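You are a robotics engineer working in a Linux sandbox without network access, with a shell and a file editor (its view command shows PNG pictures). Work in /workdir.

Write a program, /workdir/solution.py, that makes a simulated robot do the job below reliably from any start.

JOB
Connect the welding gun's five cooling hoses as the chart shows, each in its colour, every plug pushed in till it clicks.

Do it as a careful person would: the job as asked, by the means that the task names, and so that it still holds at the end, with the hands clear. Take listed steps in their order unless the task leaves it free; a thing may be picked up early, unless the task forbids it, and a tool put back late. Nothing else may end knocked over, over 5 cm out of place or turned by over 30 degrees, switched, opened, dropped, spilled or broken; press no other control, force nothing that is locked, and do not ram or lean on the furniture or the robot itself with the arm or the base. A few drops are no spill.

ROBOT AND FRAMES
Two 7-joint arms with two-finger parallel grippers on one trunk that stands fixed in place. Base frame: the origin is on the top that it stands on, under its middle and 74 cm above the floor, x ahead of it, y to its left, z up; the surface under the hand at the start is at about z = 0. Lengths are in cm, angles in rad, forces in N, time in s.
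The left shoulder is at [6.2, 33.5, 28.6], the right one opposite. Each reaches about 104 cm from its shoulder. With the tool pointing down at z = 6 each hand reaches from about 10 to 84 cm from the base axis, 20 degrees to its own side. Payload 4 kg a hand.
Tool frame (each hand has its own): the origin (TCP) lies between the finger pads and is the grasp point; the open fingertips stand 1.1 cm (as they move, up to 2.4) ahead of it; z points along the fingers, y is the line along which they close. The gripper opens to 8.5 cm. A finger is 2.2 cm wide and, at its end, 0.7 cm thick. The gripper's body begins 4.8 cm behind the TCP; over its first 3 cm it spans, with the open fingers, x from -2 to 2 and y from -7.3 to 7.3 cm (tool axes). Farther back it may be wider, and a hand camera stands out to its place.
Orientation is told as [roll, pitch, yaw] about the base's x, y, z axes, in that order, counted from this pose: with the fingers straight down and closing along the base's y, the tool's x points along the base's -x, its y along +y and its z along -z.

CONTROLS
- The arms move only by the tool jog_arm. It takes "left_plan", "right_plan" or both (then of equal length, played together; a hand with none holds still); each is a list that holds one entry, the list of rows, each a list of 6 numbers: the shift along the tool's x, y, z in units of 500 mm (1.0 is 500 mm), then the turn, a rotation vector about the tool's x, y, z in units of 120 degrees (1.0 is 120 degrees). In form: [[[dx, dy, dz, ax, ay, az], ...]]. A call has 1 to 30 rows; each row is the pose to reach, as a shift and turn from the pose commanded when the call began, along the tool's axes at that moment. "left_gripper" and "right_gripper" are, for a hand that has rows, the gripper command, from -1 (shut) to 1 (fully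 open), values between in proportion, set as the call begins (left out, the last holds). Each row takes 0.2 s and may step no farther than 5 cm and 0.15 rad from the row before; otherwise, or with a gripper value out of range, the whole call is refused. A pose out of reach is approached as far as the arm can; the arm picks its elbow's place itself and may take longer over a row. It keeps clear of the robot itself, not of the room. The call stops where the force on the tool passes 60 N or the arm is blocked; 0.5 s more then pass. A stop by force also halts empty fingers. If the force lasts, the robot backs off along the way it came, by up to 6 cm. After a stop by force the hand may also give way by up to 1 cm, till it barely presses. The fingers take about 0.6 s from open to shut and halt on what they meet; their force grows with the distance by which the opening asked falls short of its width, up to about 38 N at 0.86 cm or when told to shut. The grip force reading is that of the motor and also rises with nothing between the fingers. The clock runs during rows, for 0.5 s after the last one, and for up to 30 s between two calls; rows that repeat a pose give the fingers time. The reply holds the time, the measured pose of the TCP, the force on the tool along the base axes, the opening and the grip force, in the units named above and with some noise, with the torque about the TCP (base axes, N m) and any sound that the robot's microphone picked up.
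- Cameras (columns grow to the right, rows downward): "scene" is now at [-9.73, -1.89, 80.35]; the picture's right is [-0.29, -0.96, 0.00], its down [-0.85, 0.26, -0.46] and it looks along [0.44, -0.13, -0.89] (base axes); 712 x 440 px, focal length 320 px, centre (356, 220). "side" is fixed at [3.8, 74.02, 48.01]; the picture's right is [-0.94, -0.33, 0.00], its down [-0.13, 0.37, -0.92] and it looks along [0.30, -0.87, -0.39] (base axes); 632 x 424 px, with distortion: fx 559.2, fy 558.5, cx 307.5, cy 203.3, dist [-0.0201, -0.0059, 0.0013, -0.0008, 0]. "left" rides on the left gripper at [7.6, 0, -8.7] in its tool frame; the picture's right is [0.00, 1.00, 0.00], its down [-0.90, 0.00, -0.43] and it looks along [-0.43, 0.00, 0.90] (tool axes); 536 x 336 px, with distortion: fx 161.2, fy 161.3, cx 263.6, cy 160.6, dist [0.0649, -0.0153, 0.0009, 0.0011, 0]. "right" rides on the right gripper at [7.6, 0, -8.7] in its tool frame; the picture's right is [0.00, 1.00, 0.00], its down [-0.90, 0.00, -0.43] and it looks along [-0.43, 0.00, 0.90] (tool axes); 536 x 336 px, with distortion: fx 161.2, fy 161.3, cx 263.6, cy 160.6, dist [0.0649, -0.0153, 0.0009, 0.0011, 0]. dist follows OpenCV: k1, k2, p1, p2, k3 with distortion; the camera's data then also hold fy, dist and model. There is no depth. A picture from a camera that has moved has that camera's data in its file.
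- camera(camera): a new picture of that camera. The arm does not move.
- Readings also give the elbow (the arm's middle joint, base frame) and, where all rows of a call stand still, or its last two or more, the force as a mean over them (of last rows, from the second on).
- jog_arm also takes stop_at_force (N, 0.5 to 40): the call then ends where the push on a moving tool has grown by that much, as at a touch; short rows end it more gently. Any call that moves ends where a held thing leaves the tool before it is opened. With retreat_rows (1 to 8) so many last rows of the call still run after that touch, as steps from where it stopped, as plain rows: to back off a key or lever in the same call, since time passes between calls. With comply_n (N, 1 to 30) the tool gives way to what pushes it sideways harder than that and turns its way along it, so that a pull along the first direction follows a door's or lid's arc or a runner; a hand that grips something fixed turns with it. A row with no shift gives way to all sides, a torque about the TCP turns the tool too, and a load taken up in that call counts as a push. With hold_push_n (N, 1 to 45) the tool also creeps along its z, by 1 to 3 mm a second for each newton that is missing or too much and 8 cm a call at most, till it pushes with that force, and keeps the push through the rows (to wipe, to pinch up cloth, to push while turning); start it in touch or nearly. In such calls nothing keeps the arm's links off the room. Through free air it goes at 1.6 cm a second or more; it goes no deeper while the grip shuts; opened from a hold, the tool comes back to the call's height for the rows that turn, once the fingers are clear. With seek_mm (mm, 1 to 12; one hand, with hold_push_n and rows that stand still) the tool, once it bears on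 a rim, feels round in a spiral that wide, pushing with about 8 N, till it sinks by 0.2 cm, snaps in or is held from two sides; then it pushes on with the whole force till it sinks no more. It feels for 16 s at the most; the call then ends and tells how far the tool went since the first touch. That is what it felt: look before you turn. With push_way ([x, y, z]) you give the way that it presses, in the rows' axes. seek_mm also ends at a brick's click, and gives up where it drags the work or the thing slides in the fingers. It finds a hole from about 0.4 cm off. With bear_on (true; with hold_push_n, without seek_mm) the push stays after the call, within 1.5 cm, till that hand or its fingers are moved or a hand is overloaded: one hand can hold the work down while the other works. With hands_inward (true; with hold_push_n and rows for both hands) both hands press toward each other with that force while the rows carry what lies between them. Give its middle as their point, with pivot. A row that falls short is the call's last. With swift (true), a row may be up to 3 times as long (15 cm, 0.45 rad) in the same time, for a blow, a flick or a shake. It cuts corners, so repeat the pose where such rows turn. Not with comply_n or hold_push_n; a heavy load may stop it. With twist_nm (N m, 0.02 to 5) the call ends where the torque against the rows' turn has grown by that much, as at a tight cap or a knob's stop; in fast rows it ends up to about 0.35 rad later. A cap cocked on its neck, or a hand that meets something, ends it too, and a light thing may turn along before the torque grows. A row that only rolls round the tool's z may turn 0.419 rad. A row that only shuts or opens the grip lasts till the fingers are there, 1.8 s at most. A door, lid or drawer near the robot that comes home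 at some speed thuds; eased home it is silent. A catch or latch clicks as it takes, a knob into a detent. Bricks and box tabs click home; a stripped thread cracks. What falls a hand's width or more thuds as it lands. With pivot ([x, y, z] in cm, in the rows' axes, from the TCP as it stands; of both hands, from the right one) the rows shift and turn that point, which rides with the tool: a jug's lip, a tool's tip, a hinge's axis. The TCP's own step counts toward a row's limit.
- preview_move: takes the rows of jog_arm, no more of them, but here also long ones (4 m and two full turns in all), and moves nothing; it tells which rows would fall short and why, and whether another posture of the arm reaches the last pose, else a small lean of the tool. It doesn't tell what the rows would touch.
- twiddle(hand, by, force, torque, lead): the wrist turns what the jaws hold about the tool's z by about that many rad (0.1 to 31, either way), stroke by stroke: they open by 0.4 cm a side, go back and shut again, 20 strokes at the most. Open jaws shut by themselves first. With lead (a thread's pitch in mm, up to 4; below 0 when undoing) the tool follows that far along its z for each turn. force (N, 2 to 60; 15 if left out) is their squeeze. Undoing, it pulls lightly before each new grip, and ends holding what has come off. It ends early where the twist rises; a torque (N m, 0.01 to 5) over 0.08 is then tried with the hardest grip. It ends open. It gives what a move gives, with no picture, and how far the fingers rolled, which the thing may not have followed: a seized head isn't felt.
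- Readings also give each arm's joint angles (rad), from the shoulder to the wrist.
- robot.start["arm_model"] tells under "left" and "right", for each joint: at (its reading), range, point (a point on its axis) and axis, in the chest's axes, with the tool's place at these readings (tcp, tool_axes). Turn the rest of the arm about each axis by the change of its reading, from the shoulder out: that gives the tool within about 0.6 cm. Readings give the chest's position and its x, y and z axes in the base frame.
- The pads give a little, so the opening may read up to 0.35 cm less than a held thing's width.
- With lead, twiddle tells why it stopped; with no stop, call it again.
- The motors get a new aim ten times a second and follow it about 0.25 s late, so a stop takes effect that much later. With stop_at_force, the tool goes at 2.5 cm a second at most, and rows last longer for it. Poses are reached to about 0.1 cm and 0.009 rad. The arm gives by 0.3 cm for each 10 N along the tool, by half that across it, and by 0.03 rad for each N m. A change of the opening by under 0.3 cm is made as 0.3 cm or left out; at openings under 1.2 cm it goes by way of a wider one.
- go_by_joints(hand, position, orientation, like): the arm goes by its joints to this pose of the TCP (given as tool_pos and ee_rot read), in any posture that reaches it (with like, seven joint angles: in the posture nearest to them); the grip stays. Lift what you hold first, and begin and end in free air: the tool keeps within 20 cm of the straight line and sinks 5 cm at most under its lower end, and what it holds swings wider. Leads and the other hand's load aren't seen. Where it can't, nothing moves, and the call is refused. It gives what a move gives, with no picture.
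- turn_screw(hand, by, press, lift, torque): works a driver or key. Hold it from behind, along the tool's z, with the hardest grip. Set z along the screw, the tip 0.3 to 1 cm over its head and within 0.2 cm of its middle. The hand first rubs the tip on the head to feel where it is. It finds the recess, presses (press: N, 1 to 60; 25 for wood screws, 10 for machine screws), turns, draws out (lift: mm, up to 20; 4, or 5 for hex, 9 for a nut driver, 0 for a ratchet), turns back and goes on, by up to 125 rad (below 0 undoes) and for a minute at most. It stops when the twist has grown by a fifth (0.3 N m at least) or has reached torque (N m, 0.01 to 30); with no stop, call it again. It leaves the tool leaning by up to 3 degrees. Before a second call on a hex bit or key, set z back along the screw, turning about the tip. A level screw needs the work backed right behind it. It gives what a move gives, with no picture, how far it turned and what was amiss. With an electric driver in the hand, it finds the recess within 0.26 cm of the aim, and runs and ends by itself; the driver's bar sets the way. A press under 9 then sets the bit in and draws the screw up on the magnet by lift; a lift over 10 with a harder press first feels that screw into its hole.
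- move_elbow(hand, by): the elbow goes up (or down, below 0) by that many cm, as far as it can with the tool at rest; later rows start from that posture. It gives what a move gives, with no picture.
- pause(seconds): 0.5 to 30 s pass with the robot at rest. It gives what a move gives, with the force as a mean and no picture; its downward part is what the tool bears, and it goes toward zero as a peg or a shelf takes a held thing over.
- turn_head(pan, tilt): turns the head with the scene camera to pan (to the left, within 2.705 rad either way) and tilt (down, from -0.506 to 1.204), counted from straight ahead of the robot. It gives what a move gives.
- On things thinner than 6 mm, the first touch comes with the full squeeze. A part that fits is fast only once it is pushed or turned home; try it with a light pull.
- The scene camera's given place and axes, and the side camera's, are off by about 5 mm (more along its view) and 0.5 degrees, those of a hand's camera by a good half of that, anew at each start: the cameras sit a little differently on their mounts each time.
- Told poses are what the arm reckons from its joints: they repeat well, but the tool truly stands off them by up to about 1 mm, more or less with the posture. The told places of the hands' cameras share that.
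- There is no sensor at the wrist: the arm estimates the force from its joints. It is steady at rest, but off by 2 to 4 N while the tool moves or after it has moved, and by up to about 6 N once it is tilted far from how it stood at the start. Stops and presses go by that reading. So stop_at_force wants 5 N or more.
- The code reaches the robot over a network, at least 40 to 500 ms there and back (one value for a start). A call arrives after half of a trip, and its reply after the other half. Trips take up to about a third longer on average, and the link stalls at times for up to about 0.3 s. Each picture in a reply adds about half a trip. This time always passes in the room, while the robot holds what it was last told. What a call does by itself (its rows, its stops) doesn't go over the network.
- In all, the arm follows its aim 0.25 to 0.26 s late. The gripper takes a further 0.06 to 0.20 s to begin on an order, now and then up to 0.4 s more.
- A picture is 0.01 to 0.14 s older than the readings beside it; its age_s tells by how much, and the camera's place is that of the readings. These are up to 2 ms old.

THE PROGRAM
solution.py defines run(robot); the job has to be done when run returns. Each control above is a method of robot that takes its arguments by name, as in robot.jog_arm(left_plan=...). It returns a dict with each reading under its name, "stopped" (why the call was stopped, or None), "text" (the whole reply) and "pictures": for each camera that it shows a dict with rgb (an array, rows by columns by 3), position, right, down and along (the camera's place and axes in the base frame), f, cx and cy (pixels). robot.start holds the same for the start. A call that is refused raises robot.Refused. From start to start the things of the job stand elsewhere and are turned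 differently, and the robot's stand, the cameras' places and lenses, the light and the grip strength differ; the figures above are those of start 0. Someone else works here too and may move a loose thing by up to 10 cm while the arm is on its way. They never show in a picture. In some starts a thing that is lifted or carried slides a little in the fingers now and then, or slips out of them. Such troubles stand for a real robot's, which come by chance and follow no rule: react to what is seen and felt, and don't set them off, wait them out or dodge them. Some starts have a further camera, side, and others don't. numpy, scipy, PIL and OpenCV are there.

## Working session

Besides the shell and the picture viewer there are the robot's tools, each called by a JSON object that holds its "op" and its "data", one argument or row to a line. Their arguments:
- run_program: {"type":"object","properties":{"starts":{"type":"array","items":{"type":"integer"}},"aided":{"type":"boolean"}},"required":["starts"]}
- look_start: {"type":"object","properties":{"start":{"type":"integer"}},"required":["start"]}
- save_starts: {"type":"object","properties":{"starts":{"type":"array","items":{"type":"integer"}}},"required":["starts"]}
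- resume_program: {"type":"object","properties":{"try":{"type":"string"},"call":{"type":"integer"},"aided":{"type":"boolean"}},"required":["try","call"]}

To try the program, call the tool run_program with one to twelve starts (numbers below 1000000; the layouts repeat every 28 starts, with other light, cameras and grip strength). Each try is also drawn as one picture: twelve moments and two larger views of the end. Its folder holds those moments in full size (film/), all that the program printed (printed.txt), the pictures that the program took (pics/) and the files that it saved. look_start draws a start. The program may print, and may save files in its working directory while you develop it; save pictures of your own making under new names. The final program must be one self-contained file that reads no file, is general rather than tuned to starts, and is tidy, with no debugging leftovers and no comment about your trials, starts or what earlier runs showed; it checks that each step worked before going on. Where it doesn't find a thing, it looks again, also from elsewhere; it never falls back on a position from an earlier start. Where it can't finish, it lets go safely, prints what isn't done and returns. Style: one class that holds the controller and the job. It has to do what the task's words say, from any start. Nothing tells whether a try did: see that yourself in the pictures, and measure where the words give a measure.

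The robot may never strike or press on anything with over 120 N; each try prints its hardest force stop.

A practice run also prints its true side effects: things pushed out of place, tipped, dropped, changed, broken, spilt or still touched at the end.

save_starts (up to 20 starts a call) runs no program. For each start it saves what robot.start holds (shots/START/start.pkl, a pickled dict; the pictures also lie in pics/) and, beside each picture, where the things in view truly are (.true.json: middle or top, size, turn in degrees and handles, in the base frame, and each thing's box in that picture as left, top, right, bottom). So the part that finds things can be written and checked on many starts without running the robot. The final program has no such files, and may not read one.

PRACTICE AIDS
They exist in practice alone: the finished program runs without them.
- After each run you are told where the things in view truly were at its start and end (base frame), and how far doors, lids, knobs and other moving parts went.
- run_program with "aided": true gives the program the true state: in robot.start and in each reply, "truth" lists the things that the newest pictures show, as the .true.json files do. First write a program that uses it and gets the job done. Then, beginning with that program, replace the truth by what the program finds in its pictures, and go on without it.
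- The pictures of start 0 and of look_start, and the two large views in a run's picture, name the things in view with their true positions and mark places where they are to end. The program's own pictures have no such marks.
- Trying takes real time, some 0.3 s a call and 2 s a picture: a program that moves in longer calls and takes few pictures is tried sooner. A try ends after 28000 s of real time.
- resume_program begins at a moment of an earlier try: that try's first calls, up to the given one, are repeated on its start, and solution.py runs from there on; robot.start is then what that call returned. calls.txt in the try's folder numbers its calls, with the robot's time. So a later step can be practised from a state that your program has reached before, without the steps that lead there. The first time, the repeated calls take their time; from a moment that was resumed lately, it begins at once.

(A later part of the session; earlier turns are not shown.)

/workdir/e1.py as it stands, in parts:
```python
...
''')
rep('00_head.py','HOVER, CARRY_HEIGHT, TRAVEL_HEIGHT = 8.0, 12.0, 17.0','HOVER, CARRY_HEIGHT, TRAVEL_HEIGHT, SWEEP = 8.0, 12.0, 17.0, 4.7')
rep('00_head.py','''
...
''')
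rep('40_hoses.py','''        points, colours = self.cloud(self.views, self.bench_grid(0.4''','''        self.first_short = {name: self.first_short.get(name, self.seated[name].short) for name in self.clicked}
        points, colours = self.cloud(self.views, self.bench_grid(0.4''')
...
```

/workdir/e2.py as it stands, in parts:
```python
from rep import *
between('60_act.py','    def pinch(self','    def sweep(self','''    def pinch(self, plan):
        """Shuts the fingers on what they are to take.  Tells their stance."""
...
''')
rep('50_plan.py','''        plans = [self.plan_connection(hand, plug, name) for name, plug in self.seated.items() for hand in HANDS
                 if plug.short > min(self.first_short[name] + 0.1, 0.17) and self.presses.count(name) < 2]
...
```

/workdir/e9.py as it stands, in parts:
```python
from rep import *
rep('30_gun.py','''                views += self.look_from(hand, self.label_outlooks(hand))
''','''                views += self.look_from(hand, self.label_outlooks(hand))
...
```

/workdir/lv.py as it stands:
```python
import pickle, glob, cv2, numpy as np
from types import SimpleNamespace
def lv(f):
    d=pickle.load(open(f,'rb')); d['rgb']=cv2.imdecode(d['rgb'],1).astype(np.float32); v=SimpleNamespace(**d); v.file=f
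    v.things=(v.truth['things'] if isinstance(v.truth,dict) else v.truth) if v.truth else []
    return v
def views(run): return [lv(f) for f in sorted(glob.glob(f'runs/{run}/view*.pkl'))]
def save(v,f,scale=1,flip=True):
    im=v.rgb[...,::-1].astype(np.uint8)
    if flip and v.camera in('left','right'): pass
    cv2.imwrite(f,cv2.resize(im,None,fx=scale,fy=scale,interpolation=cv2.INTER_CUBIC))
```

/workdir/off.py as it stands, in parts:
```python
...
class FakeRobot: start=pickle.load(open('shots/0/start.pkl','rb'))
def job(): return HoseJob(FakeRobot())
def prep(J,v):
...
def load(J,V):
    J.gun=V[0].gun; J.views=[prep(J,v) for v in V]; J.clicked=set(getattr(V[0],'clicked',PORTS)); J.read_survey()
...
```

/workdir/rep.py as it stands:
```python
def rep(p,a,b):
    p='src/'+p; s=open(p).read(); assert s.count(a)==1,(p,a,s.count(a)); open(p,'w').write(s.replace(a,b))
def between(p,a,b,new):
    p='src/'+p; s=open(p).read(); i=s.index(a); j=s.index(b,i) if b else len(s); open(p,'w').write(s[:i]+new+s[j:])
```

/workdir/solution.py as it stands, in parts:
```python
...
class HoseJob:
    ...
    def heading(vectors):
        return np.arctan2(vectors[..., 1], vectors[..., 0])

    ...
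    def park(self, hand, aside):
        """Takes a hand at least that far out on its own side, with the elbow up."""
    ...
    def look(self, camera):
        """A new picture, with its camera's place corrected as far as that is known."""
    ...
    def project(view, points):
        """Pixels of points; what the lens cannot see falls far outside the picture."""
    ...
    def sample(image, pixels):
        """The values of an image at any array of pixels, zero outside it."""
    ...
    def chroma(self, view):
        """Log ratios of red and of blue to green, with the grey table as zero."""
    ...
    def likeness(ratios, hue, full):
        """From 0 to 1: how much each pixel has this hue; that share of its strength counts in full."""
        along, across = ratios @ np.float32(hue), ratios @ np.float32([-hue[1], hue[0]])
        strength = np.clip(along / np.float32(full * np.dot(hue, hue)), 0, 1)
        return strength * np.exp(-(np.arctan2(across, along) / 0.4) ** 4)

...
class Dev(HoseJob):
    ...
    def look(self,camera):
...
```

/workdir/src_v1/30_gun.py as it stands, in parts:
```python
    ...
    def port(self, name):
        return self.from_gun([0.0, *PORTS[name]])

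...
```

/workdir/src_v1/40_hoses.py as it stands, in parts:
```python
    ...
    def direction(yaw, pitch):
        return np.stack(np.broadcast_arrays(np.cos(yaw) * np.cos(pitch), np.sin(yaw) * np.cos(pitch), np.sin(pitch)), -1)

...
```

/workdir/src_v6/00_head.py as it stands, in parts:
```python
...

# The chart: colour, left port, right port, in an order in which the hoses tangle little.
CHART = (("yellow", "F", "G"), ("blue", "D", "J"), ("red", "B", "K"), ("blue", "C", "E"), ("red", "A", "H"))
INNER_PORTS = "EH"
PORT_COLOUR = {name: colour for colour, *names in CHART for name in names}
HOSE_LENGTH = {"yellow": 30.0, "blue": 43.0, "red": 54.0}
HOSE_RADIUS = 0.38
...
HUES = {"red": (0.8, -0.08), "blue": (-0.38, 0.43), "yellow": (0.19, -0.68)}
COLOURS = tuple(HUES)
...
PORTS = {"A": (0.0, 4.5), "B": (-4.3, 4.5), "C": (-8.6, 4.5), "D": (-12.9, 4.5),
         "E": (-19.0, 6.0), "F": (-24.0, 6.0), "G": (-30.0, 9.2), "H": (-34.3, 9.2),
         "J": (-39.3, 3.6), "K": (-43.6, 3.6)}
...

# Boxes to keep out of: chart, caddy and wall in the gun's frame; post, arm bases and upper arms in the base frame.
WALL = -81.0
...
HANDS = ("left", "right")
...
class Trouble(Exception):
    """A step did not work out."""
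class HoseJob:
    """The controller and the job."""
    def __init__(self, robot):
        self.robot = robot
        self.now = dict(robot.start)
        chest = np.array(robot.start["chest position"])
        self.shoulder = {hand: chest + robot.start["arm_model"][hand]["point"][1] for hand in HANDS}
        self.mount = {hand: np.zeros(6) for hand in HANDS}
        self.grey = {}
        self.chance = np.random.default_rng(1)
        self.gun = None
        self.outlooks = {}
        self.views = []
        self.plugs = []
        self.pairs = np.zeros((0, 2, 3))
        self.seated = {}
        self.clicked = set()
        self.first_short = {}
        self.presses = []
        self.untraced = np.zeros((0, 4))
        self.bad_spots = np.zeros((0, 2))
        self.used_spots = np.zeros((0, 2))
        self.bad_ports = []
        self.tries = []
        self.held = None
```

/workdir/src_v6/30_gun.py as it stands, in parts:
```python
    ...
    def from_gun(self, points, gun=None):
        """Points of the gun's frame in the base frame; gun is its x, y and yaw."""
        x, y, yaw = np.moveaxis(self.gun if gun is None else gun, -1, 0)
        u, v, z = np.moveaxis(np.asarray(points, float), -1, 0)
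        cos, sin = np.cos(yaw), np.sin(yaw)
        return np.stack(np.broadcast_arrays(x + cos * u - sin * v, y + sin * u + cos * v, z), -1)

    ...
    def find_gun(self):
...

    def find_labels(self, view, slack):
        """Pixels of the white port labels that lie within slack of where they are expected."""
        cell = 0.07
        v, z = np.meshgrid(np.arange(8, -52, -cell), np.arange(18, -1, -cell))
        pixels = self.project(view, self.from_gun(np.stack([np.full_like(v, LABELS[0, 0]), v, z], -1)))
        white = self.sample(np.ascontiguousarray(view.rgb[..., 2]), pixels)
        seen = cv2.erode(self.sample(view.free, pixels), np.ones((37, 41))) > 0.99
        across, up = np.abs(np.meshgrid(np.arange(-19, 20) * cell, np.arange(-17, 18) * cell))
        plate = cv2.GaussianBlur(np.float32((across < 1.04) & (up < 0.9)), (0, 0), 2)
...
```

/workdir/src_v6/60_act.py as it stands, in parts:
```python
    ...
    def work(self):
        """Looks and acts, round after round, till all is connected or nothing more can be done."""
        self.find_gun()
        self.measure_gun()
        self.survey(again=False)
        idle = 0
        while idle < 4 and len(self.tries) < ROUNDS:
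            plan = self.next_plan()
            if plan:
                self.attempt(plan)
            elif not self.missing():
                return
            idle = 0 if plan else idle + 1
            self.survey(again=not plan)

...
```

View /workdir/v/a.png

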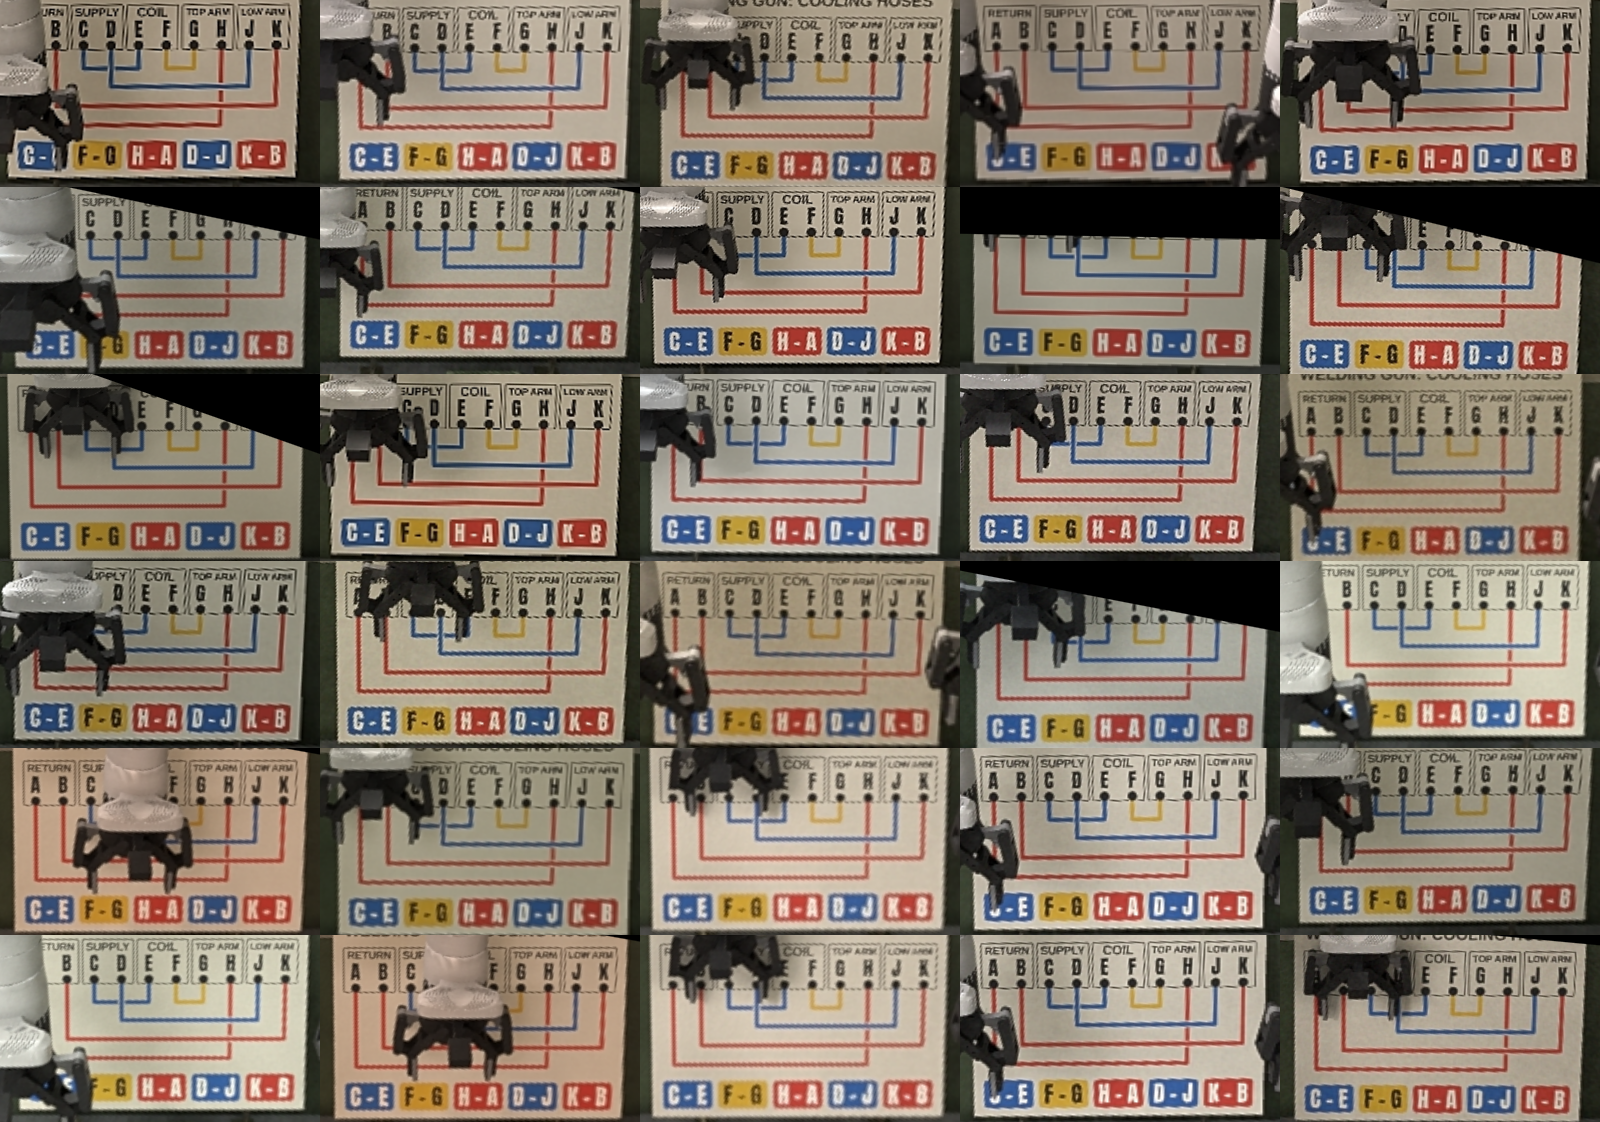

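```bash
cd /workdir && cat > e3.py <<'E'
from rep import *
between('00_head.py','# The chart: colour','HOSE_LENGTH =','')
rep('00_head.py','''# Boxes to keep out of''','''# Ports that are hard to get at once their neighbours are in use.
INNER_PORTS = "EH"

# The chart behind the gun: a point of its lower edge, how far it leans back, and the spacing of its dots.
CHART_FOOT, CHART_LEAN, CHART_SPACING = np.array([13.4, 0.0, 11.6]), 0.44, 4.13

# Boxes to keep out of''')
rep('00_head.py','''        self.gun = None
''','''        self.gun = None
        self.chart = []
        self.port_colour = {}
''')
rep('30_gun.py','''    def find_labels(self''','''    def chart_lines(self, view):
        """The hoses that the chart's lines show, each as its colour, its left port and its right port."""
        cell = 0.15
        side, up = np.meshgrid(np.arange(4, -48, -cell), np.arange(25, -1, -cell))
        sheet = CHART_FOOT + side[..., None] * [0, 1, 0] + up[..., None] * self.direction(0, np.pi / 2 - CHART_LEAN)
        ratios = self.sample(self.chroma(view), self.project(view, self.from_gun(sheet)))
        ratios -= median_filter(ratios, (1, 61, 1)) * 0 + np.median(ratios[:100, 50:300], axis=(0, 1))
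        ink = np.dstack([self.likeness(cv2.GaussianBlur(ratios, (0, 0), 1), hue, 0.4) for hue in HUES.values()])
        ink = cv2.dilate(ink, np.ones((3, 7)))
        columns = np.arange(20, 75)[:, None] + np.int32(np.arange(len(PORTS)) * CHART_SPACING / cell)
        inked = cv2.blur(ink.max(2), (1, 11))[:50]
        comb = (inked[:, columns] - inked[:, columns + int(CHART_SPACING / cell / 2)]).mean(2)
        top, shift = np.unravel_index(comb.argmax(), comb.shape)
        legs = ink[top:top + 100, columns[shift]]
        colours = legs[:5].sum(0).argmax(1)
        ends = top - 3 + np.cumsum(legs[:, range(len(PORTS)), colours] - 0.45, axis=0).argmax(0)
        hoses = []
        for (left, first), (right, second) in itertools.combinations(enumerate(PORTS), 2):
            rows = slice(min(ends[[left, right]]) - 1, max(ends[[left, right]]) + 2)
            line = ink[rows, columns[shift, left]:columns[shift, right], colours[left]].max(0)
            if colours[left] == colours[right] and abs(ends[left] - ends[right]) < 8 and line.mean() > 0.7:
                hoses.append((COLOURS[colours[left]], first, second))
        return hoses

    def read_chart(self):
        """Reads the chart and puts the hoses in an order in which they tangle little: the shortest, then the low ones."""
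        bearing = self.heading(self.from_gun(CHART_FOOT - [0, 22, 0]))
        for aside, pan, tilt in ((45, 0, 0.9), (55, 0, 0.7), (55, 0.35, 0.9), (55, -0.35, 0.9), (55, 0, 0.5)):
            for hand in HANDS:
                self.park(hand, aside)
            self.now = self.robot.turn_head(pan=bearing + pan, tilt=tilt)
            hoses = self.chart_lines(self.look("scene"))
            if sorted(name for _, *names in hoses for name in names) == sorted(PORTS):
                shortest = min(HOSE_LENGTH, key=HOSE_LENGTH.get)
                self.chart = sorted(hoses, key=lambda row: (
                    row[0] != shortest, max(PORTS[name][1] for name in row[1:]), HOSE_LENGTH[row[0]]))
                self.port_colour = {name: colour for colour, *names in hoses for name in names}
                return
        raise Trouble("the chart could not be read")

    def find_labels(self''')
rep('30_gun.py','median_filter(ratios, (1, 61, 1)) * 0 + ','')
import re
for f in ('40_hoses.py','50_plan.py','60_act.py'):
    s=open('src/'+f).read(); s=re.sub(r'\bCHART\b','self.chart',s).replace('PORT_COLOUR','self.port_colour'); open('src/'+f,'w').write(s)
rep('60_act.py','''        self.find_gun()
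''','''        self.find_gun()
        self.read_chart()
''')
E
python e3.py
python - <<'E'
s=open('/workdir/off.py').read()
s=s.replace("def job(): return HoseJob(FakeRobot())","""CHART = (("yellow", "F", "G"), ("blue", "D", "J"), ("red", "B", "K"), ("blue", "C", "E"), ("red", "A", "H"))
PORT_COLOUR = {name: colour for colour, *names in CHART for name in names}
def job():
    J=HoseJob(FakeRobot()); J.chart=list(CHART); J.port_colour=dict(PORT_COLOUR); return J""")
open('/workdir/off.py','w').write(s)
E
cat > exp.py <<'E'

import pickle
def run(robot):
    J=HoseJob(robot); J.find_gun(); bearing = J.heading(J.from_gun(CHART_FOOT - [0, 22, 0])); V=[]
    for aside, pan, tilt in ((45, 0, 0.9), (55, 0, 0.7), (55, 0.35, 0.9), (55, -0.35, 0.9)):
        for hand in HANDS: J.park(hand, aside)
        J.now = robot.turn_head(pan=bearing + pan, tilt=tilt); v=J.look('scene')
        print(*[c[0]+a+b for c,a,b in J.chart_lines(v)],end=' | ')
        v.rgb=v.rgb.astype(np.uint8); v.free=None; v.gun=J.gun; v.grey=dict(J.grey); V.append(vars(v))
    pickle.dump(V,open('chart.pkl','wb'))
E
cat src/*.py exp.py > solution.py
```

```text
(no output)
```

{"op": "run_program", "data": {
  "starts": [66,38,61,63,64,84,85,86,87,88,90,97],
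  "aided": true
}}

```text
start 66: the program ran to its end; ended at 27 s after 13 calls; force stops 0; side effects: none; picture: runs/024_start66/film.png
truly, at the start (base frame, cm): blue cooling hose middle [19.1, -13.0, 0.4]; blue hose plug middle [18.5, 10.9, 0.8], turned -175.0 degrees; blue hose plug middle [20.1, -36.9, 0.8], turned 1.0 degrees; blue cooling hose middle [25.8, -14.1, 0.4]; blue hose plug middle [24.9, 9.8, 0.8], turned -179.0 degrees; blue hose plug middle [27.7, -37.9, 0.8], turned 7.0 degrees; yellow cooling hose middle [37.1, -11.6, 0.5]; yellow hose plug middle [36.8, 5.8, 0.8], turned 169.0 degrees; yellow hose plug middle [36.7, -29.0, 0.8], turned 172.0 degrees; red cooling hose middle [14.8, -15.7, 0.4]; red hose plug middle [10.8, 13.4, 0.8], turned 8.0 degrees; red hose plug middle [18.2, -45.0, 0.8], turned 8.0 degrees; red cooling hose middle [31.9, -10.9, 0.4]; red hose plug middle [30.7, 18.4, 0.8], turned 5.0 degrees; red hose plug middle [32.0, -40.3, 0.8], turned 2.0 degrees
truly, at the end (base frame, cm): blue cooling hose middle [19.1, -13.0, 0.4]; blue hose plug middle [18.5, 10.9, 0.8], turned -175.0 degrees; blue hose plug middle [20.1, -36.9, 0.8], turned 1.0 degrees; blue cooling hose middle [25.8, -14.1, 0.4]; blue hose plug middle [24.9, 9.8, 0.8], turned -179.0 degrees; blue hose plug middle [27.7, -37.9, 0.8], turned 7.0 degrees; yellow cooling hose middle [37.1, -11.6, 0.5]; yellow hose plug middle [36.8, 5.8, 0.8], turned 169.0 degrees; yellow hose plug middle [36.7, -29.0, 0.8], turned 172.0 degrees; red cooling hose middle [14.8, -15.7, 0.4]; red hose plug middle [10.8, 13.4, 0.8], turned 8.0 degrees; red hose plug middle [18.2, -45.0, 0.8], turned 8.0 degrees; red cooling hose middle [31.9,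 -10.9, 0.4]; red hose plug middle [30.7, 18.4, 0.8], turned 5.0 degrees; red hose plug middle [32.0, -40.3, 0.8], turned 2.0 degrees; caddy divider middle [23.5, 57.5, 2.7], turned -90.0 degrees
rAB rAH rBH bCE yFG | rAB rAH rBH bCE yFG | rAH rBK yFG | rAH rBK bCE yFG |

start 38: the program ran to its end; ended at 38 s after 18 calls; force stops 0; side effects: none; picture: runs/024_start38/film.png
truly, at the start (base frame, cm): blue cooling hose middle [19.1, -13.0, 0.4]; blue hose plug middle [18.5, 10.9, 0.8], turned -175.0 degrees; blue hose plug middle [20.1, -36.9, 0.8], turned 1.0 degrees; blue cooling hose middle [25.8, -14.1, 0.4]; blue hose plug middle [24.9, 9.8, 0.8], turned -179.0 degrees; blue hose plug middle [27.7, -37.9, 0.8], turned 7.0 degrees; yellow cooling hose middle [37.1, -11.6, 0.5]; yellow hose plug middle [36.8, 5.8, 0.8], turned 169.0 degrees; yellow hose plug middle [36.7, -29.0, 0.8], turned 172.0 degrees; red cooling hose middle [14.8, -15.7, 0.4]; red hose plug middle [10.8, 13.4, 0.8], turned 8.0 degrees; red hose plug middle [18.2, -45.0, 0.8], turned 8.0 degrees; red cooling hose middle [31.9, -10.9, 0.4]; red hose plug middle [30.7, 18.4, 0.8], turned 5.0 degrees; red hose plug middle [32.0, -40.3, 0.8], turned 2.0 degrees
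truly, at the end (base frame, cm): blue cooling hose middle [19.1, -13.0, 0.4]; blue hose plug middle [18.5, 10.9, 0.8], turned -175.0 degrees; blue hose plug middle [20.1, -36.9, 0.8], turned 1.0 degrees; blue cooling hose middle [25.8, -14.1, 0.4]; blue hose plug middle [24.9, 9.8, 0.8], turned -179.0 degrees; blue hose plug middle [27.7, -37.9, 0.8], turned 7.0 degrees; yellow cooling hose middle [37.1, -11.6, 0.5]; yellow hose plug middle [36.8, 5.8, 0.8], turned 169.0 degrees; yellow hose plug middle [36.7, -29.0, 0.8], turned 172.0 degrees; red cooling hose middle [14.8, -15.7, 0.4]; red hose plug middle [10.8, 13.4, 0.8], turned 8.0 degrees; red hose plug middle [18.2, -45.0, 0.8], turned 8.0 degrees; red cooling hose middle [31.9, -10.9, 0.4]; red hose plug middle [30.7, 18.4, 0.8], turned 5.0 degrees; red hose plug middle [32.0, -40.3, 0.8], turned 2.0 degrees; caddy end panel middle [31.0, 57.5, 4.5], turned -90.0 degrees
rAB rAH rBH bDE bDJ bEJ yFG | rAB rAH rBH bDE bDJ bEJ yFG | rAB rAH rBH bDE bDJ bEJ yFG | rAB rAH rBH bDE bDJ bEJ yFG |

start 61: the program ran to its end; ended at 17 s after 12 calls; force stops 0; side effects: none; picture: runs/024_start61/film.png
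truly, at the start (base frame, cm): blue cooling hose middle [17.9, -15.1, 0.6]; blue hose plug middle [19.0, 8.7, 0.9], turned -2.0 degrees; blue hose plug middle [19.5, -38.9, 0.9], turned -173.0 degrees; blue cooling hose middle [36.4, -25.6, 0.4]; blue hose plug middle [35.6, -1.7, 0.8], turned -179.0 degrees; blue hose plug middle [38.2, -49.4, 0.8], turned 6.0 degrees; yellow cooling hose middle [27.5, -8.0, 0.5]; yellow hose plug middle [27.4, 9.4, 0.8], turned -179.0 degrees; yellow hose plug middle [25.4, -25.2, 0.8], turned -8.0 degrees; red cooling hose middle [17.7, -11.8, 0.6]; red hose plug middle [16.5, 17.5, 0.9], turned 89.0 degrees; red hose plug middle [17.0, -41.1, 0.8], turned 170.0 degrees; red cooling hose middle [30.1, -17.6, 0.4]; red hose plug middle [33.4, 11.6, 0.8], turned -6.0 degrees; red hose plug middle [25.6, -46.7, 0.8], turned -8.0 degrees
truly, at the end (base frame, cm): blue cooling hose middle [17.9, -15.1, 0.6]; blue hose plug middle [19.0, 8.7, 0.9], turned -2.0 degrees; blue hose plug middle [19.5, -38.9, 0.9], turned -173.0 degrees; blue cooling hose middle [36.4, -25.6, 0.4]; blue hose plug middle [35.6, -1.7, 0.8], turned -179.0 degrees; blue hose plug middle [38.2, -49.4, 0.8], turned 6.0 degrees; yellow cooling hose middle [27.5, -8.0, 0.5]; yellow hose plug middle [27.4, 9.4, 0.8], turned -179.0 degrees; yellow hose plug middle [25.4, -25.2, 0.8], turned -8.0 degrees; red cooling hose middle [17.7, -11.8, 0.6]; red hose plug middle [16.5, 17.5, 0.9], turned 89.0 degrees; red hose plug middle [17.0, -41.1, 0.8], turned 170.0 degrees; red cooling hose middle [30.1, -17.6, 0.4]; red hose plug middle [33.4, 11.6, 0.8], turned -6.0 degrees; red hose plug middle [25.6, -46.7, 0.8], turned -8.0 degrees; caddy end panel middle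 [31.0, 57.5, 4.5], turned -90.0 degrees
rAB rAH rBH bDE bDJ bEJ yFG | rAB rAH rBH bDE bDJ bEJ yFG | rAB rAH rBH bDE bDJ bEJ yFG | rAB rAH rBH bDE bDJ bEJ yFG |

start 63: the program ran to its end; ended at 23 s after 13 calls; force stops 0; side effects: none; picture: runs/024_start63/film.png
truly, at the start (base frame, cm): blue cooling hose middle [16.2, -27.9, 0.7]; blue hose plug middle [3.8, -7.9, 0.8], turned -141.0 degrees; blue hose plug middle [23.1, -50.6, 0.8], turned 7.0 degrees; blue cooling hose middle [39.5, -16.4, 0.4]; blue hose plug middle [39.5, 7.5, 0.8], turned 179.0 degrees; blue hose plug middle [40.6, -40.3, 0.8], turned 5.0 degrees; yellow cooling hose middle [36.1, -14.4, 0.5]; yellow hose plug middle [35.2, 2.9, 0.8], turned 172.0 degrees; yellow hose plug middle [36.3, -31.9, 0.8], turned 174.0 degrees; red cooling hose middle [14.2, -22.5, 0.4]; red hose plug middle [14.2, 6.9, 0.8], turned -1.0 degrees; red hose plug middle [14.2, -52.0, 0.8], turned 0.0 degrees; red cooling hose middle [30.8, -26.1, 0.4]; red hose plug middle [24.5, 2.6, 0.8], turned 15.0 degrees; red hose plug middle [36.1, -55.1, 0.8], turned 13.0 degrees
truly, at the end (base frame, cm): blue cooling hose middle [16.2, -27.9, 0.7]; blue hose plug middle [3.8, -7.9, 0.8], turned -141.0 degrees; blue hose plug middle [23.1, -50.6, 0.8], turned 7.0 degrees; blue cooling hose middle [39.5, -16.4, 0.4]; blue hose plug middle [39.5, 7.5, 0.8], turned 179.0 degrees; blue hose plug middle [40.6, -40.3, 0.8], turned 5.0 degrees; yellow cooling hose middle [36.1, -14.4, 0.5]; yellow hose plug middle [35.2, 2.9, 0.8], turned 172.0 degrees; yellow hose plug middle [36.3, -31.9, 0.8], turned 174.0 degrees; red cooling hose middle [14.2, -22.5, 0.4]; red hose plug middle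 [14.2, 6.9, 0.8], turned -1.0 degrees; red hose plug middle [14.2, -52.0, 0.8], turned 0.0 degrees; red cooling hose middle [30.8, -26.1, 0.4]; red hose plug middle [24.5, 2.6, 0.8], turned 15.0 degrees; red hose plug middle [36.1, -55.1, 0.8], turned 13.0 degrees; caddy end panel middle [36.0, 47.5, 4.5], turned -90.0 degrees
rAH rBK bCE bDJ yFG | rAH rBK bCE bDJ yFG | rAH rBK bDE bDJ bEJ yFG | rAH rBK bDE bDJ bEJ yFG |

start 64: the program ran to its end; ended at 21 s after 13 calls; force stops 0; side effects: none; picture: runs/024_start64/film.png
truly, at the start (base frame, cm): blue cooling hose middle [26.5, -20.4, 0.4]; blue hose plug middle [26.5, 3.5, 0.8], turned 179.0 degrees; blue hose plug middle [27.5, -44.3, 0.8], turned 4.0 degrees; blue cooling hose middle [44.8, -38.3, 0.4]; blue hose plug middle [46.5, -14.5, 0.8], turned -165.0 degrees; blue hose plug middle [44.2, -62.3, 0.8], turned -3.0 degrees; yellow cooling hose middle [47.2, -28.0, 0.9]; yellow hose plug middle [43.9, -11.0, 0.9], turned 18.0 degrees; yellow hose plug middle [48.4, -45.4, 0.8], turned 178.0 degrees; red cooling hose middle [23.8, -33.3, 0.4]; red hose plug middle [22.2, -4.0, 0.8], turned 6.0 degrees; red hose plug middle [24.4, -62.7, 0.8], turned 3.0 degrees; red cooling hose middle [45.1, -31.4, 1.2]; red hose plug middle [45.3, -2.2, 0.9], turned 11.0 degrees; red hose plug middle [40.0, -60.2, 0.8], turned 161.0 degrees
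truly, at the end (base frame, cm): blue cooling hose middle [26.5, -20.4, 0.4]; blue hose plug middle [26.5, 3.5, 0.8], turned 179.0 degrees; blue hose plug middle [27.5, -44.3, 0.8], turned 4.0 degrees; blue cooling hose middle [44.8, -38.3, 0.4]; blue hose plug middle [46.5, -14.5, 0.8], turned -165.0 degrees; blue hose plug middle [44.2, -62.3, 0.8], turned -3.0 degrees; yellow cooling hose middle [47.2, -28.0, 0.9]; yellow hose plug middle [43.9, -11.0, 0.9], turned 18.0 degrees; yellow hose plug middle [48.4, -45.4, 0.8], turned 178.0 degrees; red cooling hose middle [23.8, -33.3, 0.4]; red hose plug middle [22.2, -4.0, 0.8], turned 6.0 degrees; red hose plug middle [24.4, -62.7, 0.8], turned 3.0 degrees; red cooling hose middle [45.1, -31.4, 1.2]; red hose plug middle [45.3, -2.2, 0.9], turned 11.0 degrees; red hose plug middle [40.0, -60.2, 0.8], turned 161.0 degrees; caddy end panel middle [26.0, 42.5, 4.5], turned -90.0 degrees
rAB rAH rBH bCE bDJ yFG | rAB rAH rBH bCE bDJ yFG | rAB rAH rBH bDE bDJ bEJ yFG | rAH rBK bDE bDJ bEJ yFG |

start 84: the program ran to its end; ended at 39 s after 19 calls; force stops 0; side effects: none; picture: runs/024_start84/film.png
truly, at the start (base frame, cm): blue cooling hose middle [26.1, -4.2, 0.4]; blue hose plug middle [27.2, 19.7, 0.8], turned 176.0 degrees; blue hose plug middle [26.2, -28.1, 0.8], turned 2.0 degrees; blue cooling hose middle [39.5, -11.6, 0.4]; blue hose plug middle [44.0, 11.9, 0.8], turned 170.0 degrees; blue hose plug middle [36.3, -35.3, 0.8], turned -9.0 degrees; yellow cooling hose middle [43.4, -12.9, 0.6]; yellow hose plug middle [40.9, 4.3, 0.9], turned 25.0 degrees; yellow hose plug middle [45.2, -30.2, 0.8], turned -174.0 degrees; red cooling hose middle [20.1, -9.0, 0.4]; red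 hose plug middle [14.7, 19.9, 0.8], turned 14.0 degrees; red hose plug middle [24.5, -38.1, 0.8], turned 11.0 degrees; red cooling hose middle [33.0, -6.3, 0.4]; red hose plug middle [32.4, 23.1, 0.8], turned 4.0 degrees; red hose plug middle [32.5, -35.7, 0.8], turned 1.0 degrees
truly, at the end (base frame, cm): blue cooling hose middle [26.1, -4.2, 0.4]; blue hose plug middle [27.2, 19.7, 0.8], turned 176.0 degrees; blue hose plug middle [26.2, -28.1, 0.8], turned 2.0 degrees; blue cooling hose middle [39.5, -11.6, 0.4]; blue hose plug middle [44.0, 11.9, 0.8], turned 170.0 degrees; blue hose plug middle [36.3, -35.3, 0.8], turned -9.0 degrees; yellow cooling hose middle [43.4, -12.9, 0.6]; yellow hose plug middle [40.9, 4.3, 0.9], turned 25.0 degrees; yellow hose plug middle [45.2, -30.2, 0.8], turned -174.0 degrees; red cooling hose middle [20.1, -9.0, 0.4]; red hose plug middle [14.7, 19.9, 0.8], turned 14.0 degrees; red hose plug middle [24.5, -38.1, 0.8], turned 11.0 degrees; red cooling hose middle [33.0, -6.3, 0.4]; red hose plug middle [32.4, 23.1, 0.8], turned 4.0 degrees; red hose plug middle [32.5, -35.7, 0.8], turned 1.0 degrees; caddy end panel middle [26.0, 62.5, 4.5], turned -90.0 degrees
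rAB rAH rBH bCE bDJ yFG | rAB rAH rBH bCE yFG | rAH rBK bCE bDJ yFG | rAH rBK bCE bDJ yFG |

start 85: the program ran to its end; ended at 43 s after 19 calls; force stops 0; side effects: none; picture: runs/024_start85/film.png
truly, at the start (base frame, cm): blue cooling hose middle [30.4, -25.7, 0.4]; blue hose plug middle [26.0, -2.4, 0.8], turned -172.0 degrees; blue hose plug middle [39.6, -47.5, 0.8], turned 29.0 degrees; blue cooling hose middle [38.3, -28.8, 0.7]; blue hose plug middle [28.9, -6.8, 0.8], turned -155.0 degrees; blue hose plug middle [46.1, -51.4, 0.8], turned 14.0 degrees; yellow cooling hose middle [45.4, -12.5, 0.5]; yellow hose plug middle [44.0, 4.9, 0.8], turned 174.0 degrees; yellow hose plug middle [46.4, -29.8, 0.8], turned 176.0 degrees; red cooling hose middle [25.5, -16.7, 0.4]; red hose plug middle [22.9, 12.6, 0.8], turned 8.0 degrees; red hose plug middle [27.0, -46.0, 0.8], turned 4.0 degrees; red cooling hose middle [36.9, -17.3, 0.6]; red hose plug middle [41.0, 11.7, 0.8], turned -5.0 degrees; red hose plug middle [29.0, -45.5, 0.9], turned 97.0 degrees
truly, at the end (base frame, cm): blue cooling hose middle [30.4, -25.7, 0.4]; blue hose plug middle [26.0, -2.4, 0.8], turned -172.0 degrees; blue hose plug middle [39.6, -47.5, 0.8], turned 29.0 degrees; blue cooling hose middle [38.3, -28.8, 0.7]; blue hose plug middle [28.9, -6.8, 0.8], turned -155.0 degrees; blue hose plug middle [46.1, -51.4, 0.8], turned 14.0 degrees; yellow cooling hose middle [45.4, -12.5, 0.5]; yellow hose plug middle [44.0, 4.9, 0.8], turned 174.0 degrees; yellow hose plug middle [46.4, -29.8, 0.8], turned 176.0 degrees; red cooling hose middle [25.5, -16.7, 0.4]; red hose plug middle [22.9, 12.6, 0.8], turned 8.0 degrees; red hose plug middle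 [27.0, -46.0, 0.8], turned 4.0 degrees; red cooling hose middle [36.9, -17.3, 0.6]; red hose plug middle [41.0, 11.7, 0.8], turned -5.0 degrees; red hose plug middle [29.0, -45.5, 0.9], turned 97.0 degrees; caddy end panel middle [26.0, 57.5, 4.5], turned -90.0 degrees
rAB rAH rBH bDE bDJ bEJ yFG | rAB rAH rBH bDE bDJ bEJ yFG | rAB rAH rBH bDE bDJ bEJ yFG | rAB rAH rBH bDE bDJ bEJ yFG |

start 86: the program ran to its end; ended at 25 s after 13 calls; force stops 0; side effects: none; picture: runs/024_start86/film.png
truly, at the start (base frame, cm): blue cooling hose middle [20.2, -25.9, 0.7]; blue hose plug middle [27.1, -3.1, 1.5], turned 159.0 degrees; blue hose plug middle [16.3, -49.4, 0.8], turned -8.0 degrees; blue cooling hose middle [39.2, -19.6, 0.4]; blue hose plug middle [38.7, 4.3, 0.8], turned -177.0 degrees; blue hose plug middle [40.9, -43.5, 0.8], turned 3.0 degrees; yellow cooling hose middle [37.4, -19.1, 1.0]; yellow hose plug middle [32.1, -2.6, 0.8], turned -160.0 degrees; yellow hose plug middle [39.5, -36.2, 0.9], turned 8.0 degrees; red cooling hose middle [25.6, -22.0, 0.4]; red hose plug middle [19.0, 6.5, 0.8], turned 15.0 degrees; red hose plug middle [30.8, -51.0, 0.8], turned 12.0 degrees; red cooling hose middle [31.7, -22.2, 0.4]; red hose plug middle [26.1, 6.7, 0.8], turned 12.0 degrees; red hose plug middle [36.6, -51.3, 0.8], turned 11.0 degrees
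truly, at the end (base frame, cm): blue cooling hose middle [20.2, -25.9, 0.7]; blue hose plug middle [27.1, -3.1, 1.5], turned 159.0 degrees; blue hose plug middle [16.3, -49.4, 0.8], turned -8.0 degrees; blue cooling hose middle [39.2, -19.6, 0.4]; blue hose plug middle [38.7, 4.3, 0.8], turned -177.0 degrees; blue hose plug middle [40.9, -43.5, 0.8], turned 3.0 degrees; yellow cooling hose middle [37.4, -19.1, 1.0]; yellow hose plug middle [32.1, -2.6, 0.8], turned -160.0 degrees; yellow hose plug middle [39.5, -36.2, 0.9], turned 8.0 degrees; red cooling hose middle [25.6, -22.0, 0.4]; red hose plug middle [19.0, 6.5, 0.8], turned 15.0 degrees; red hose plug middle [30.8, -51.0, 0.8], turned 12.0 degrees; red cooling hose middle [31.7, -22.2, 0.4]; red hose plug middle [26.1, 6.7, 0.8], turned 12.0 degrees; red hose plug middle [36.6, -51.3, 0.8], turned 11.0 degrees; caddy end panel middle [36.0, 52.5, 4.5], turned -90.0 degrees
rAB rAH rBH bDE bDJ bEJ yFG | rAB rAH rBH bDE bDJ bEJ yFG | rAB rAH rBH bDE bDJ bEJ yFG | rAB rAH rBH bDE bDJ bEJ yFG |

start 87: the program ran to its end; ended at 39 s after 16 calls; force stops 0; side effects: none; picture: runs/024_start87/film.png
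truly, at the start (base frame, cm): blue cooling hose middle [25.6, -15.6, 0.4]; blue hose plug middle [28.6, 8.2, 0.8], turned 172.0 degrees; blue hose plug middle [23.7, -39.4, 0.8], turned -3.0 degrees; blue cooling hose middle [36.9, -0.5, 0.4]; blue hose plug middle [38.6, 23.3, 0.8], turned 174.0 degrees; blue hose plug middle [36.3, -24.4, 0.8], turned 1.0 degrees; yellow cooling hose middle [42.8, -4.3, 0.5]; yellow hose plug middle [43.3, 13.1, 0.8], turned 167.0 degrees; yellow hose plug middle [41.8, -21.7, 0.8], turned 169.0 degrees; red cooling hose middle [22.3, -1.0, 0.4]; red hose plug middle [20.7, 28.3, 0.8], turned 6.0 degrees; red hose plug middle [22.9, -30.4, 0.8], turned 3.0 degrees; red cooling hose middle [34.2, -6.9, 0.4]; red hose plug middle [32.2, 22.4, 0.8], turned 7.0 degrees; red hose plug middle [35.3, -36.3, 0.8], turned 4.0 degrees
truly, at the end (base frame, cm): blue cooling hose middle [25.6, -15.6, 0.4]; blue hose plug middle [28.6, 8.2, 0.8], turned 172.0 degrees; blue hose plug middle [23.7, -39.4, 0.8], turned -3.0 degrees; blue cooling hose middle [36.9, -0.5, 0.4]; blue hose plug middle [38.6, 23.3, 0.8], turned 174.0 degrees; blue hose plug middle [36.3, -24.4, 0.8], turned 1.0 degrees; yellow cooling hose middle [42.8, -4.3, 0.5]; yellow hose plug middle [43.3, 13.1, 0.8], turned 167.0 degrees; yellow hose plug middle [41.8, -21.7, 0.8], turned 169.0 degrees; red cooling hose middle [22.3, -1.0, 0.4]; red hose plug middle [20.7, 28.3, 0.8], turned 6.0 degrees; red hose plug middle [22.9, -30.4, 0.8], turned 3.0 degrees; red cooling hose middle [34.2, -6.9, 0.4]; red hose plug middle [32.2, 22.4, 0.8], turned 7.0 degrees; red hose plug middle [35.3, -36.3, 0.8], turned 4.0 degrees; caddy end panel middle [26.0, 67.5, 4.5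], turned -90.0 degrees
rAG bCD bCH bDH yEF | rAB rAH rBH bDE bDJ bEJ yFG | rAB rAH rBH bDE bDJ bEJ yFG | rAB rAH rBH bDE bDJ bEJ yFG |

start 88: the program ran to its end; ended at 24 s after 13 calls; force stops 0; side effects: none; picture: runs/024_start88/film.png
truly, at the start (base frame, cm): blue cooling hose middle [27.0, -16.0, 0.4]; blue hose plug middle [27.9, 7.9, 0.8], turned 177.0 degrees; blue hose plug middle [27.1, -39.9, 0.8], turned 2.0 degrees; blue cooling hose middle [34.7, -7.8, 0.4]; blue hose plug middle [36.1, 16.1, 0.8], turned 178.0 degrees; blue hose plug middle [34.3, -31.7, 0.8], turned 0.0 degrees; yellow cooling hose middle [39.0, -3.3, 0.9]; yellow hose plug middle [31.9, 12.6, 0.8], turned 24.0 degrees; yellow hose plug middle [47.3, -18.6, 0.8], turned -152.0 degrees; red cooling hose middle [21.8, -11.5, 0.4]; red hose plug middle [18.8, 17.7, 0.8], turned 9.0 degrees; red hose plug middle [23.8, -40.9, 0.8], turned 6.0 degrees; red cooling hose middle [41.6, -14.2, 0.4]; red hose plug middle [44.4, 15.1, 0.8], turned -7.0 degrees; red hose plug middle [38.5, -43.5, 0.8], turned -5.0 degrees
truly, at the end (base frame, cm): blue cooling hose middle [27.0, -16.0, 0.4]; blue hose plug middle [27.9, 7.9, 0.8], turned 177.0 degrees; blue hose plug middle [27.1, -39.9, 0.8], turned 2.0 degrees; blue cooling hose middle [34.7, -7.8, 0.4]; blue hose plug middle [36.1, 16.1, 0.8], turned 178.0 degrees; blue hose plug middle [34.3, -31.7, 0.8], turned 0.0 degrees; yellow cooling hose middle [39.0, -3.3, 0.9]; yellow hose plug middle [31.9, 12.6, 0.8], turned 24.0 degrees; yellow hose plug middle [47.3, -18.6, 0.8], turned -152.0 degrees; red cooling hose middle [21.8, -11.5, 0.4]; red hose plug middle [18.8, 17.7, 0.8], turned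 9.0 degrees; red hose plug middle [23.8, -40.9, 0.8], turned 6.0 degrees; red cooling hose middle [41.6, -14.2, 0.4]; red hose plug middle [44.4, 15.1, 0.8], turned -7.0 degrees; red hose plug middle [38.5, -43.5, 0.8], turned -5.0 degrees; caddy end panel middle [26.0, 57.5, 4.5], turned -90.0 degrees
rAB rAH rBH bDE bDJ bEJ yFG | rAB rAH rBH bDE bDJ bEJ yFG | rAB rAH rBH bDE bDJ bEJ yFG | rAB rAH rBH bDE bDJ bEJ yFG |

start 90: the program ran to its end; ended at 31 s after 15 calls; force stops 0; side effects: none; picture: runs/024_start90/film.png
truly, at the start (base frame, cm): blue cooling hose middle [23.2, -1.0, 0.7]; blue hose plug middle [27.6, 22.5, 0.8], turned 165.0 degrees; blue hose plug middle [20.1, -24.5, 0.8], turned -10.0 degrees; blue cooling hose middle [35.8, -6.9, 0.4]; blue hose plug middle [34.3, 17.0, 0.8], turned -178.0 degrees; blue hose plug middle [38.4, -30.7, 0.8], turned 8.0 degrees; yellow cooling hose middle [41.4, 6.6, 0.5]; yellow hose plug middle [38.7, 23.8, 0.8], turned 178.0 degrees; yellow hose plug middle [43.5, -10.7, 0.8], turned 180.0 degrees; red cooling hose middle [21.6, -3.2, 1.1]; red hose plug middle [20.0, 26.1, 0.8], turned 7.0 degrees; red hose plug middle [22.9, -32.4, 0.8], turned 173.0 degrees; red cooling hose middle [31.7, -2.7, 0.4]; red hose plug middle [31.6, 26.7, 0.8], turned 4.0 degrees; red hose plug middle [30.7, -32.1, 0.8], turned 0.0 degrees; wiper caddy middle [41.5, 44.0, 3.0], turned -90.0 degrees
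truly, at the end (base frame, cm): blue cooling hose middle [23.2, -1.0, 0.7]; blue hose plug middle [27.6, 22.5, 0.8], turned 165.0 degrees; blue hose plug middle [20.1, -24.5, 0.8], turned -10.0 degrees; blue cooling hose middle [35.8, -6.9, 0.4]; blue hose plug middle [34.3, 17.0, 0.8], turned -178.0 degrees; blue hose plug middle [38.4, -30.7, 0.8], turned 8.0 degrees; yellow cooling hose middle [41.4, 6.6, 0.5]; yellow hose plug middle [38.7, 23.8, 0.8], turned 178.0 degrees; yellow hose plug middle [43.5, -10.7, 0.8], turned 180.0 degrees; red cooling hose middle [21.6, -3.2, 1.1]; red hose plug middle [20.0, 26.1, 0.8], turned 7.0 degrees; red hose plug middle [22.9, -32.4, 0.8], turned 173.0 degrees; red cooling hose middle [31.7, -2.7, 0.4]; red hose plug middle [31.6, 26.7, 0.8], turned 4.0 degrees; red hose plug middle [30.7, -32.1, 0.8], turned 0.0 degrees; caddy end panel middle [26.0, 67.5, 4.5], turned -90.0 degrees
rAB rAH rBH bDE bDJ bEJ yFG | rAG bCD bCH bDH yEF | rAB rAH rBH bDE bDJ bEJ yFG | rAB rAH rBH bDE bDJ bEJ yFG |

start 97: the program ran to its end; ended at 43 s after 19 calls; force stops 0; side effects: none; picture: runs/024_start97/film.png
truly, at the start (base frame, cm): blue cooling hose middle [36.2, -23.6, 1.0]; blue hose plug middle [28.9, -1.0, 0.8], turned -166.0 degrees; blue hose plug middle [46.3, -45.1, 1.0], turned 58.0 degrees; blue cooling hose middle [29.0, -9.8, 1.1]; blue hose plug middle [39.9, 10.6, 0.8], turned 161.0 degrees; blue hose plug middle [10.9, -24.2, 0.8], turned -62.0 degrees; yellow cooling hose middle [45.9, -20.3, 0.5]; yellow hose plug middle [46.6, -2.9, 0.8], turned -1.0 degrees; yellow hose plug middle [43.5, -37.5, 0.8], turned 167.0 degrees; red cooling hose middle [25.3, -13.7, 0.4]; red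 hose plug middle [21.8, 15.5, 0.8], turned 10.0 degrees; red hose plug middle [27.8, -43.0, 0.8], turned 7.0 degrees; red cooling hose middle [42.2, -12.7, 0.4]; red hose plug middle [46.2, 16.4, 0.8], turned 169.0 degrees; red hose plug middle [34.4, -40.8, 0.8], turned 156.0 degrees
truly, at the end (base frame, cm): blue cooling hose middle [36.2, -23.6, 1.0]; blue hose plug middle [28.9, -1.0, 0.8], turned -166.0 degrees; blue hose plug middle [46.3, -45.1, 1.0], turned 58.0 degrees; blue cooling hose middle [29.0, -9.8, 1.1]; blue hose plug middle [39.9, 10.6, 0.8], turned 161.0 degrees; blue hose plug middle [10.9, -24.2, 0.8], turned -62.0 degrees; yellow cooling hose middle [45.9, -20.3, 0.5]; yellow hose plug middle [46.6, -2.9, 0.8], turned -1.0 degrees; yellow hose plug middle [43.5, -37.5, 0.8], turned 167.0 degrees; red cooling hose middle [25.3, -13.7, 0.4]; red hose plug middle [21.8, 15.5, 0.8], turned 10.0 degrees; red hose plug middle [27.8, -43.0, 0.8], turned 7.0 degrees; red cooling hose middle [42.2, -12.7, 0.4]; red hose plug middle [46.2, 16.4, 0.8], turned 169.0 degrees; red hose plug middle [34.4, -40.8, 0.8], turned 156.0 degrees; caddy end panel middle [26.0, 62.5, 4.5], turned -90.0 degrees
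rAB rAH rBH bDE bDJ bEJ yFG | rAB rAH rBH bDE bDJ bEJ yFG | rAB rAH rBH bDE bDJ bEJ yFG | rAB rAH rBH bDE bDJ bEJ yFG |
```

```bash
cd /workdir && cat > t_ch3.py <<'E'
from off import *
V=[]
for f in sorted(glob.glob('runs/024_*/chart.pkl')):
    for k,d in enumerate(pickle.load(open(f,'rb'))):
        v=SimpleNamespace(**d); v.rgb=v.rgb.astype(np.float32); v.name=f[14:16]+'.%d'%k; v.free=np.ones(v.rgb.shape[:2],np.float32); V.append(v)
if __name__=='__main__':
  I=[]
  for v in V[::4][:12]:
    J=job(); J.gun=v.gun; J.grey=v.grey
    cell = 0.15
    side, up = np.meshgrid(np.arange(4, -48, -cell), np.arange(27, -1, -cell))
    sheet = CHART_FOOT + side[..., None] * [0, 1, 0] + up[..., None] * J.direction(0, np.pi / 2 - CHART_LEAN)
    px=J.project(v, J.from_gun(sheet))
    ratios = J.sample(J.chroma(v), px)
    ratios -= np.median(ratios[:100, 50:300], axis=(0, 1))
    ink = np.dstack([J.likeness(cv2.GaussianBlur(ratios, (0, 0), 1), hue, 0.6) for hue in HUES.values()])
    I.append(np.hstack([J.sample(v.rgb,px),np.clip(ink@np.array([[255,0,0],[0,80,255],[255,255,0]]),0,255)]))
  cv2.imwrite('v/a.png',np.vstack([np.hstack(I[k:k+2]) for k in range(0,12,2)])[...,::-1].astype(np.uint8))
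E
python t_ch3.py
```

```text
(no output)
```

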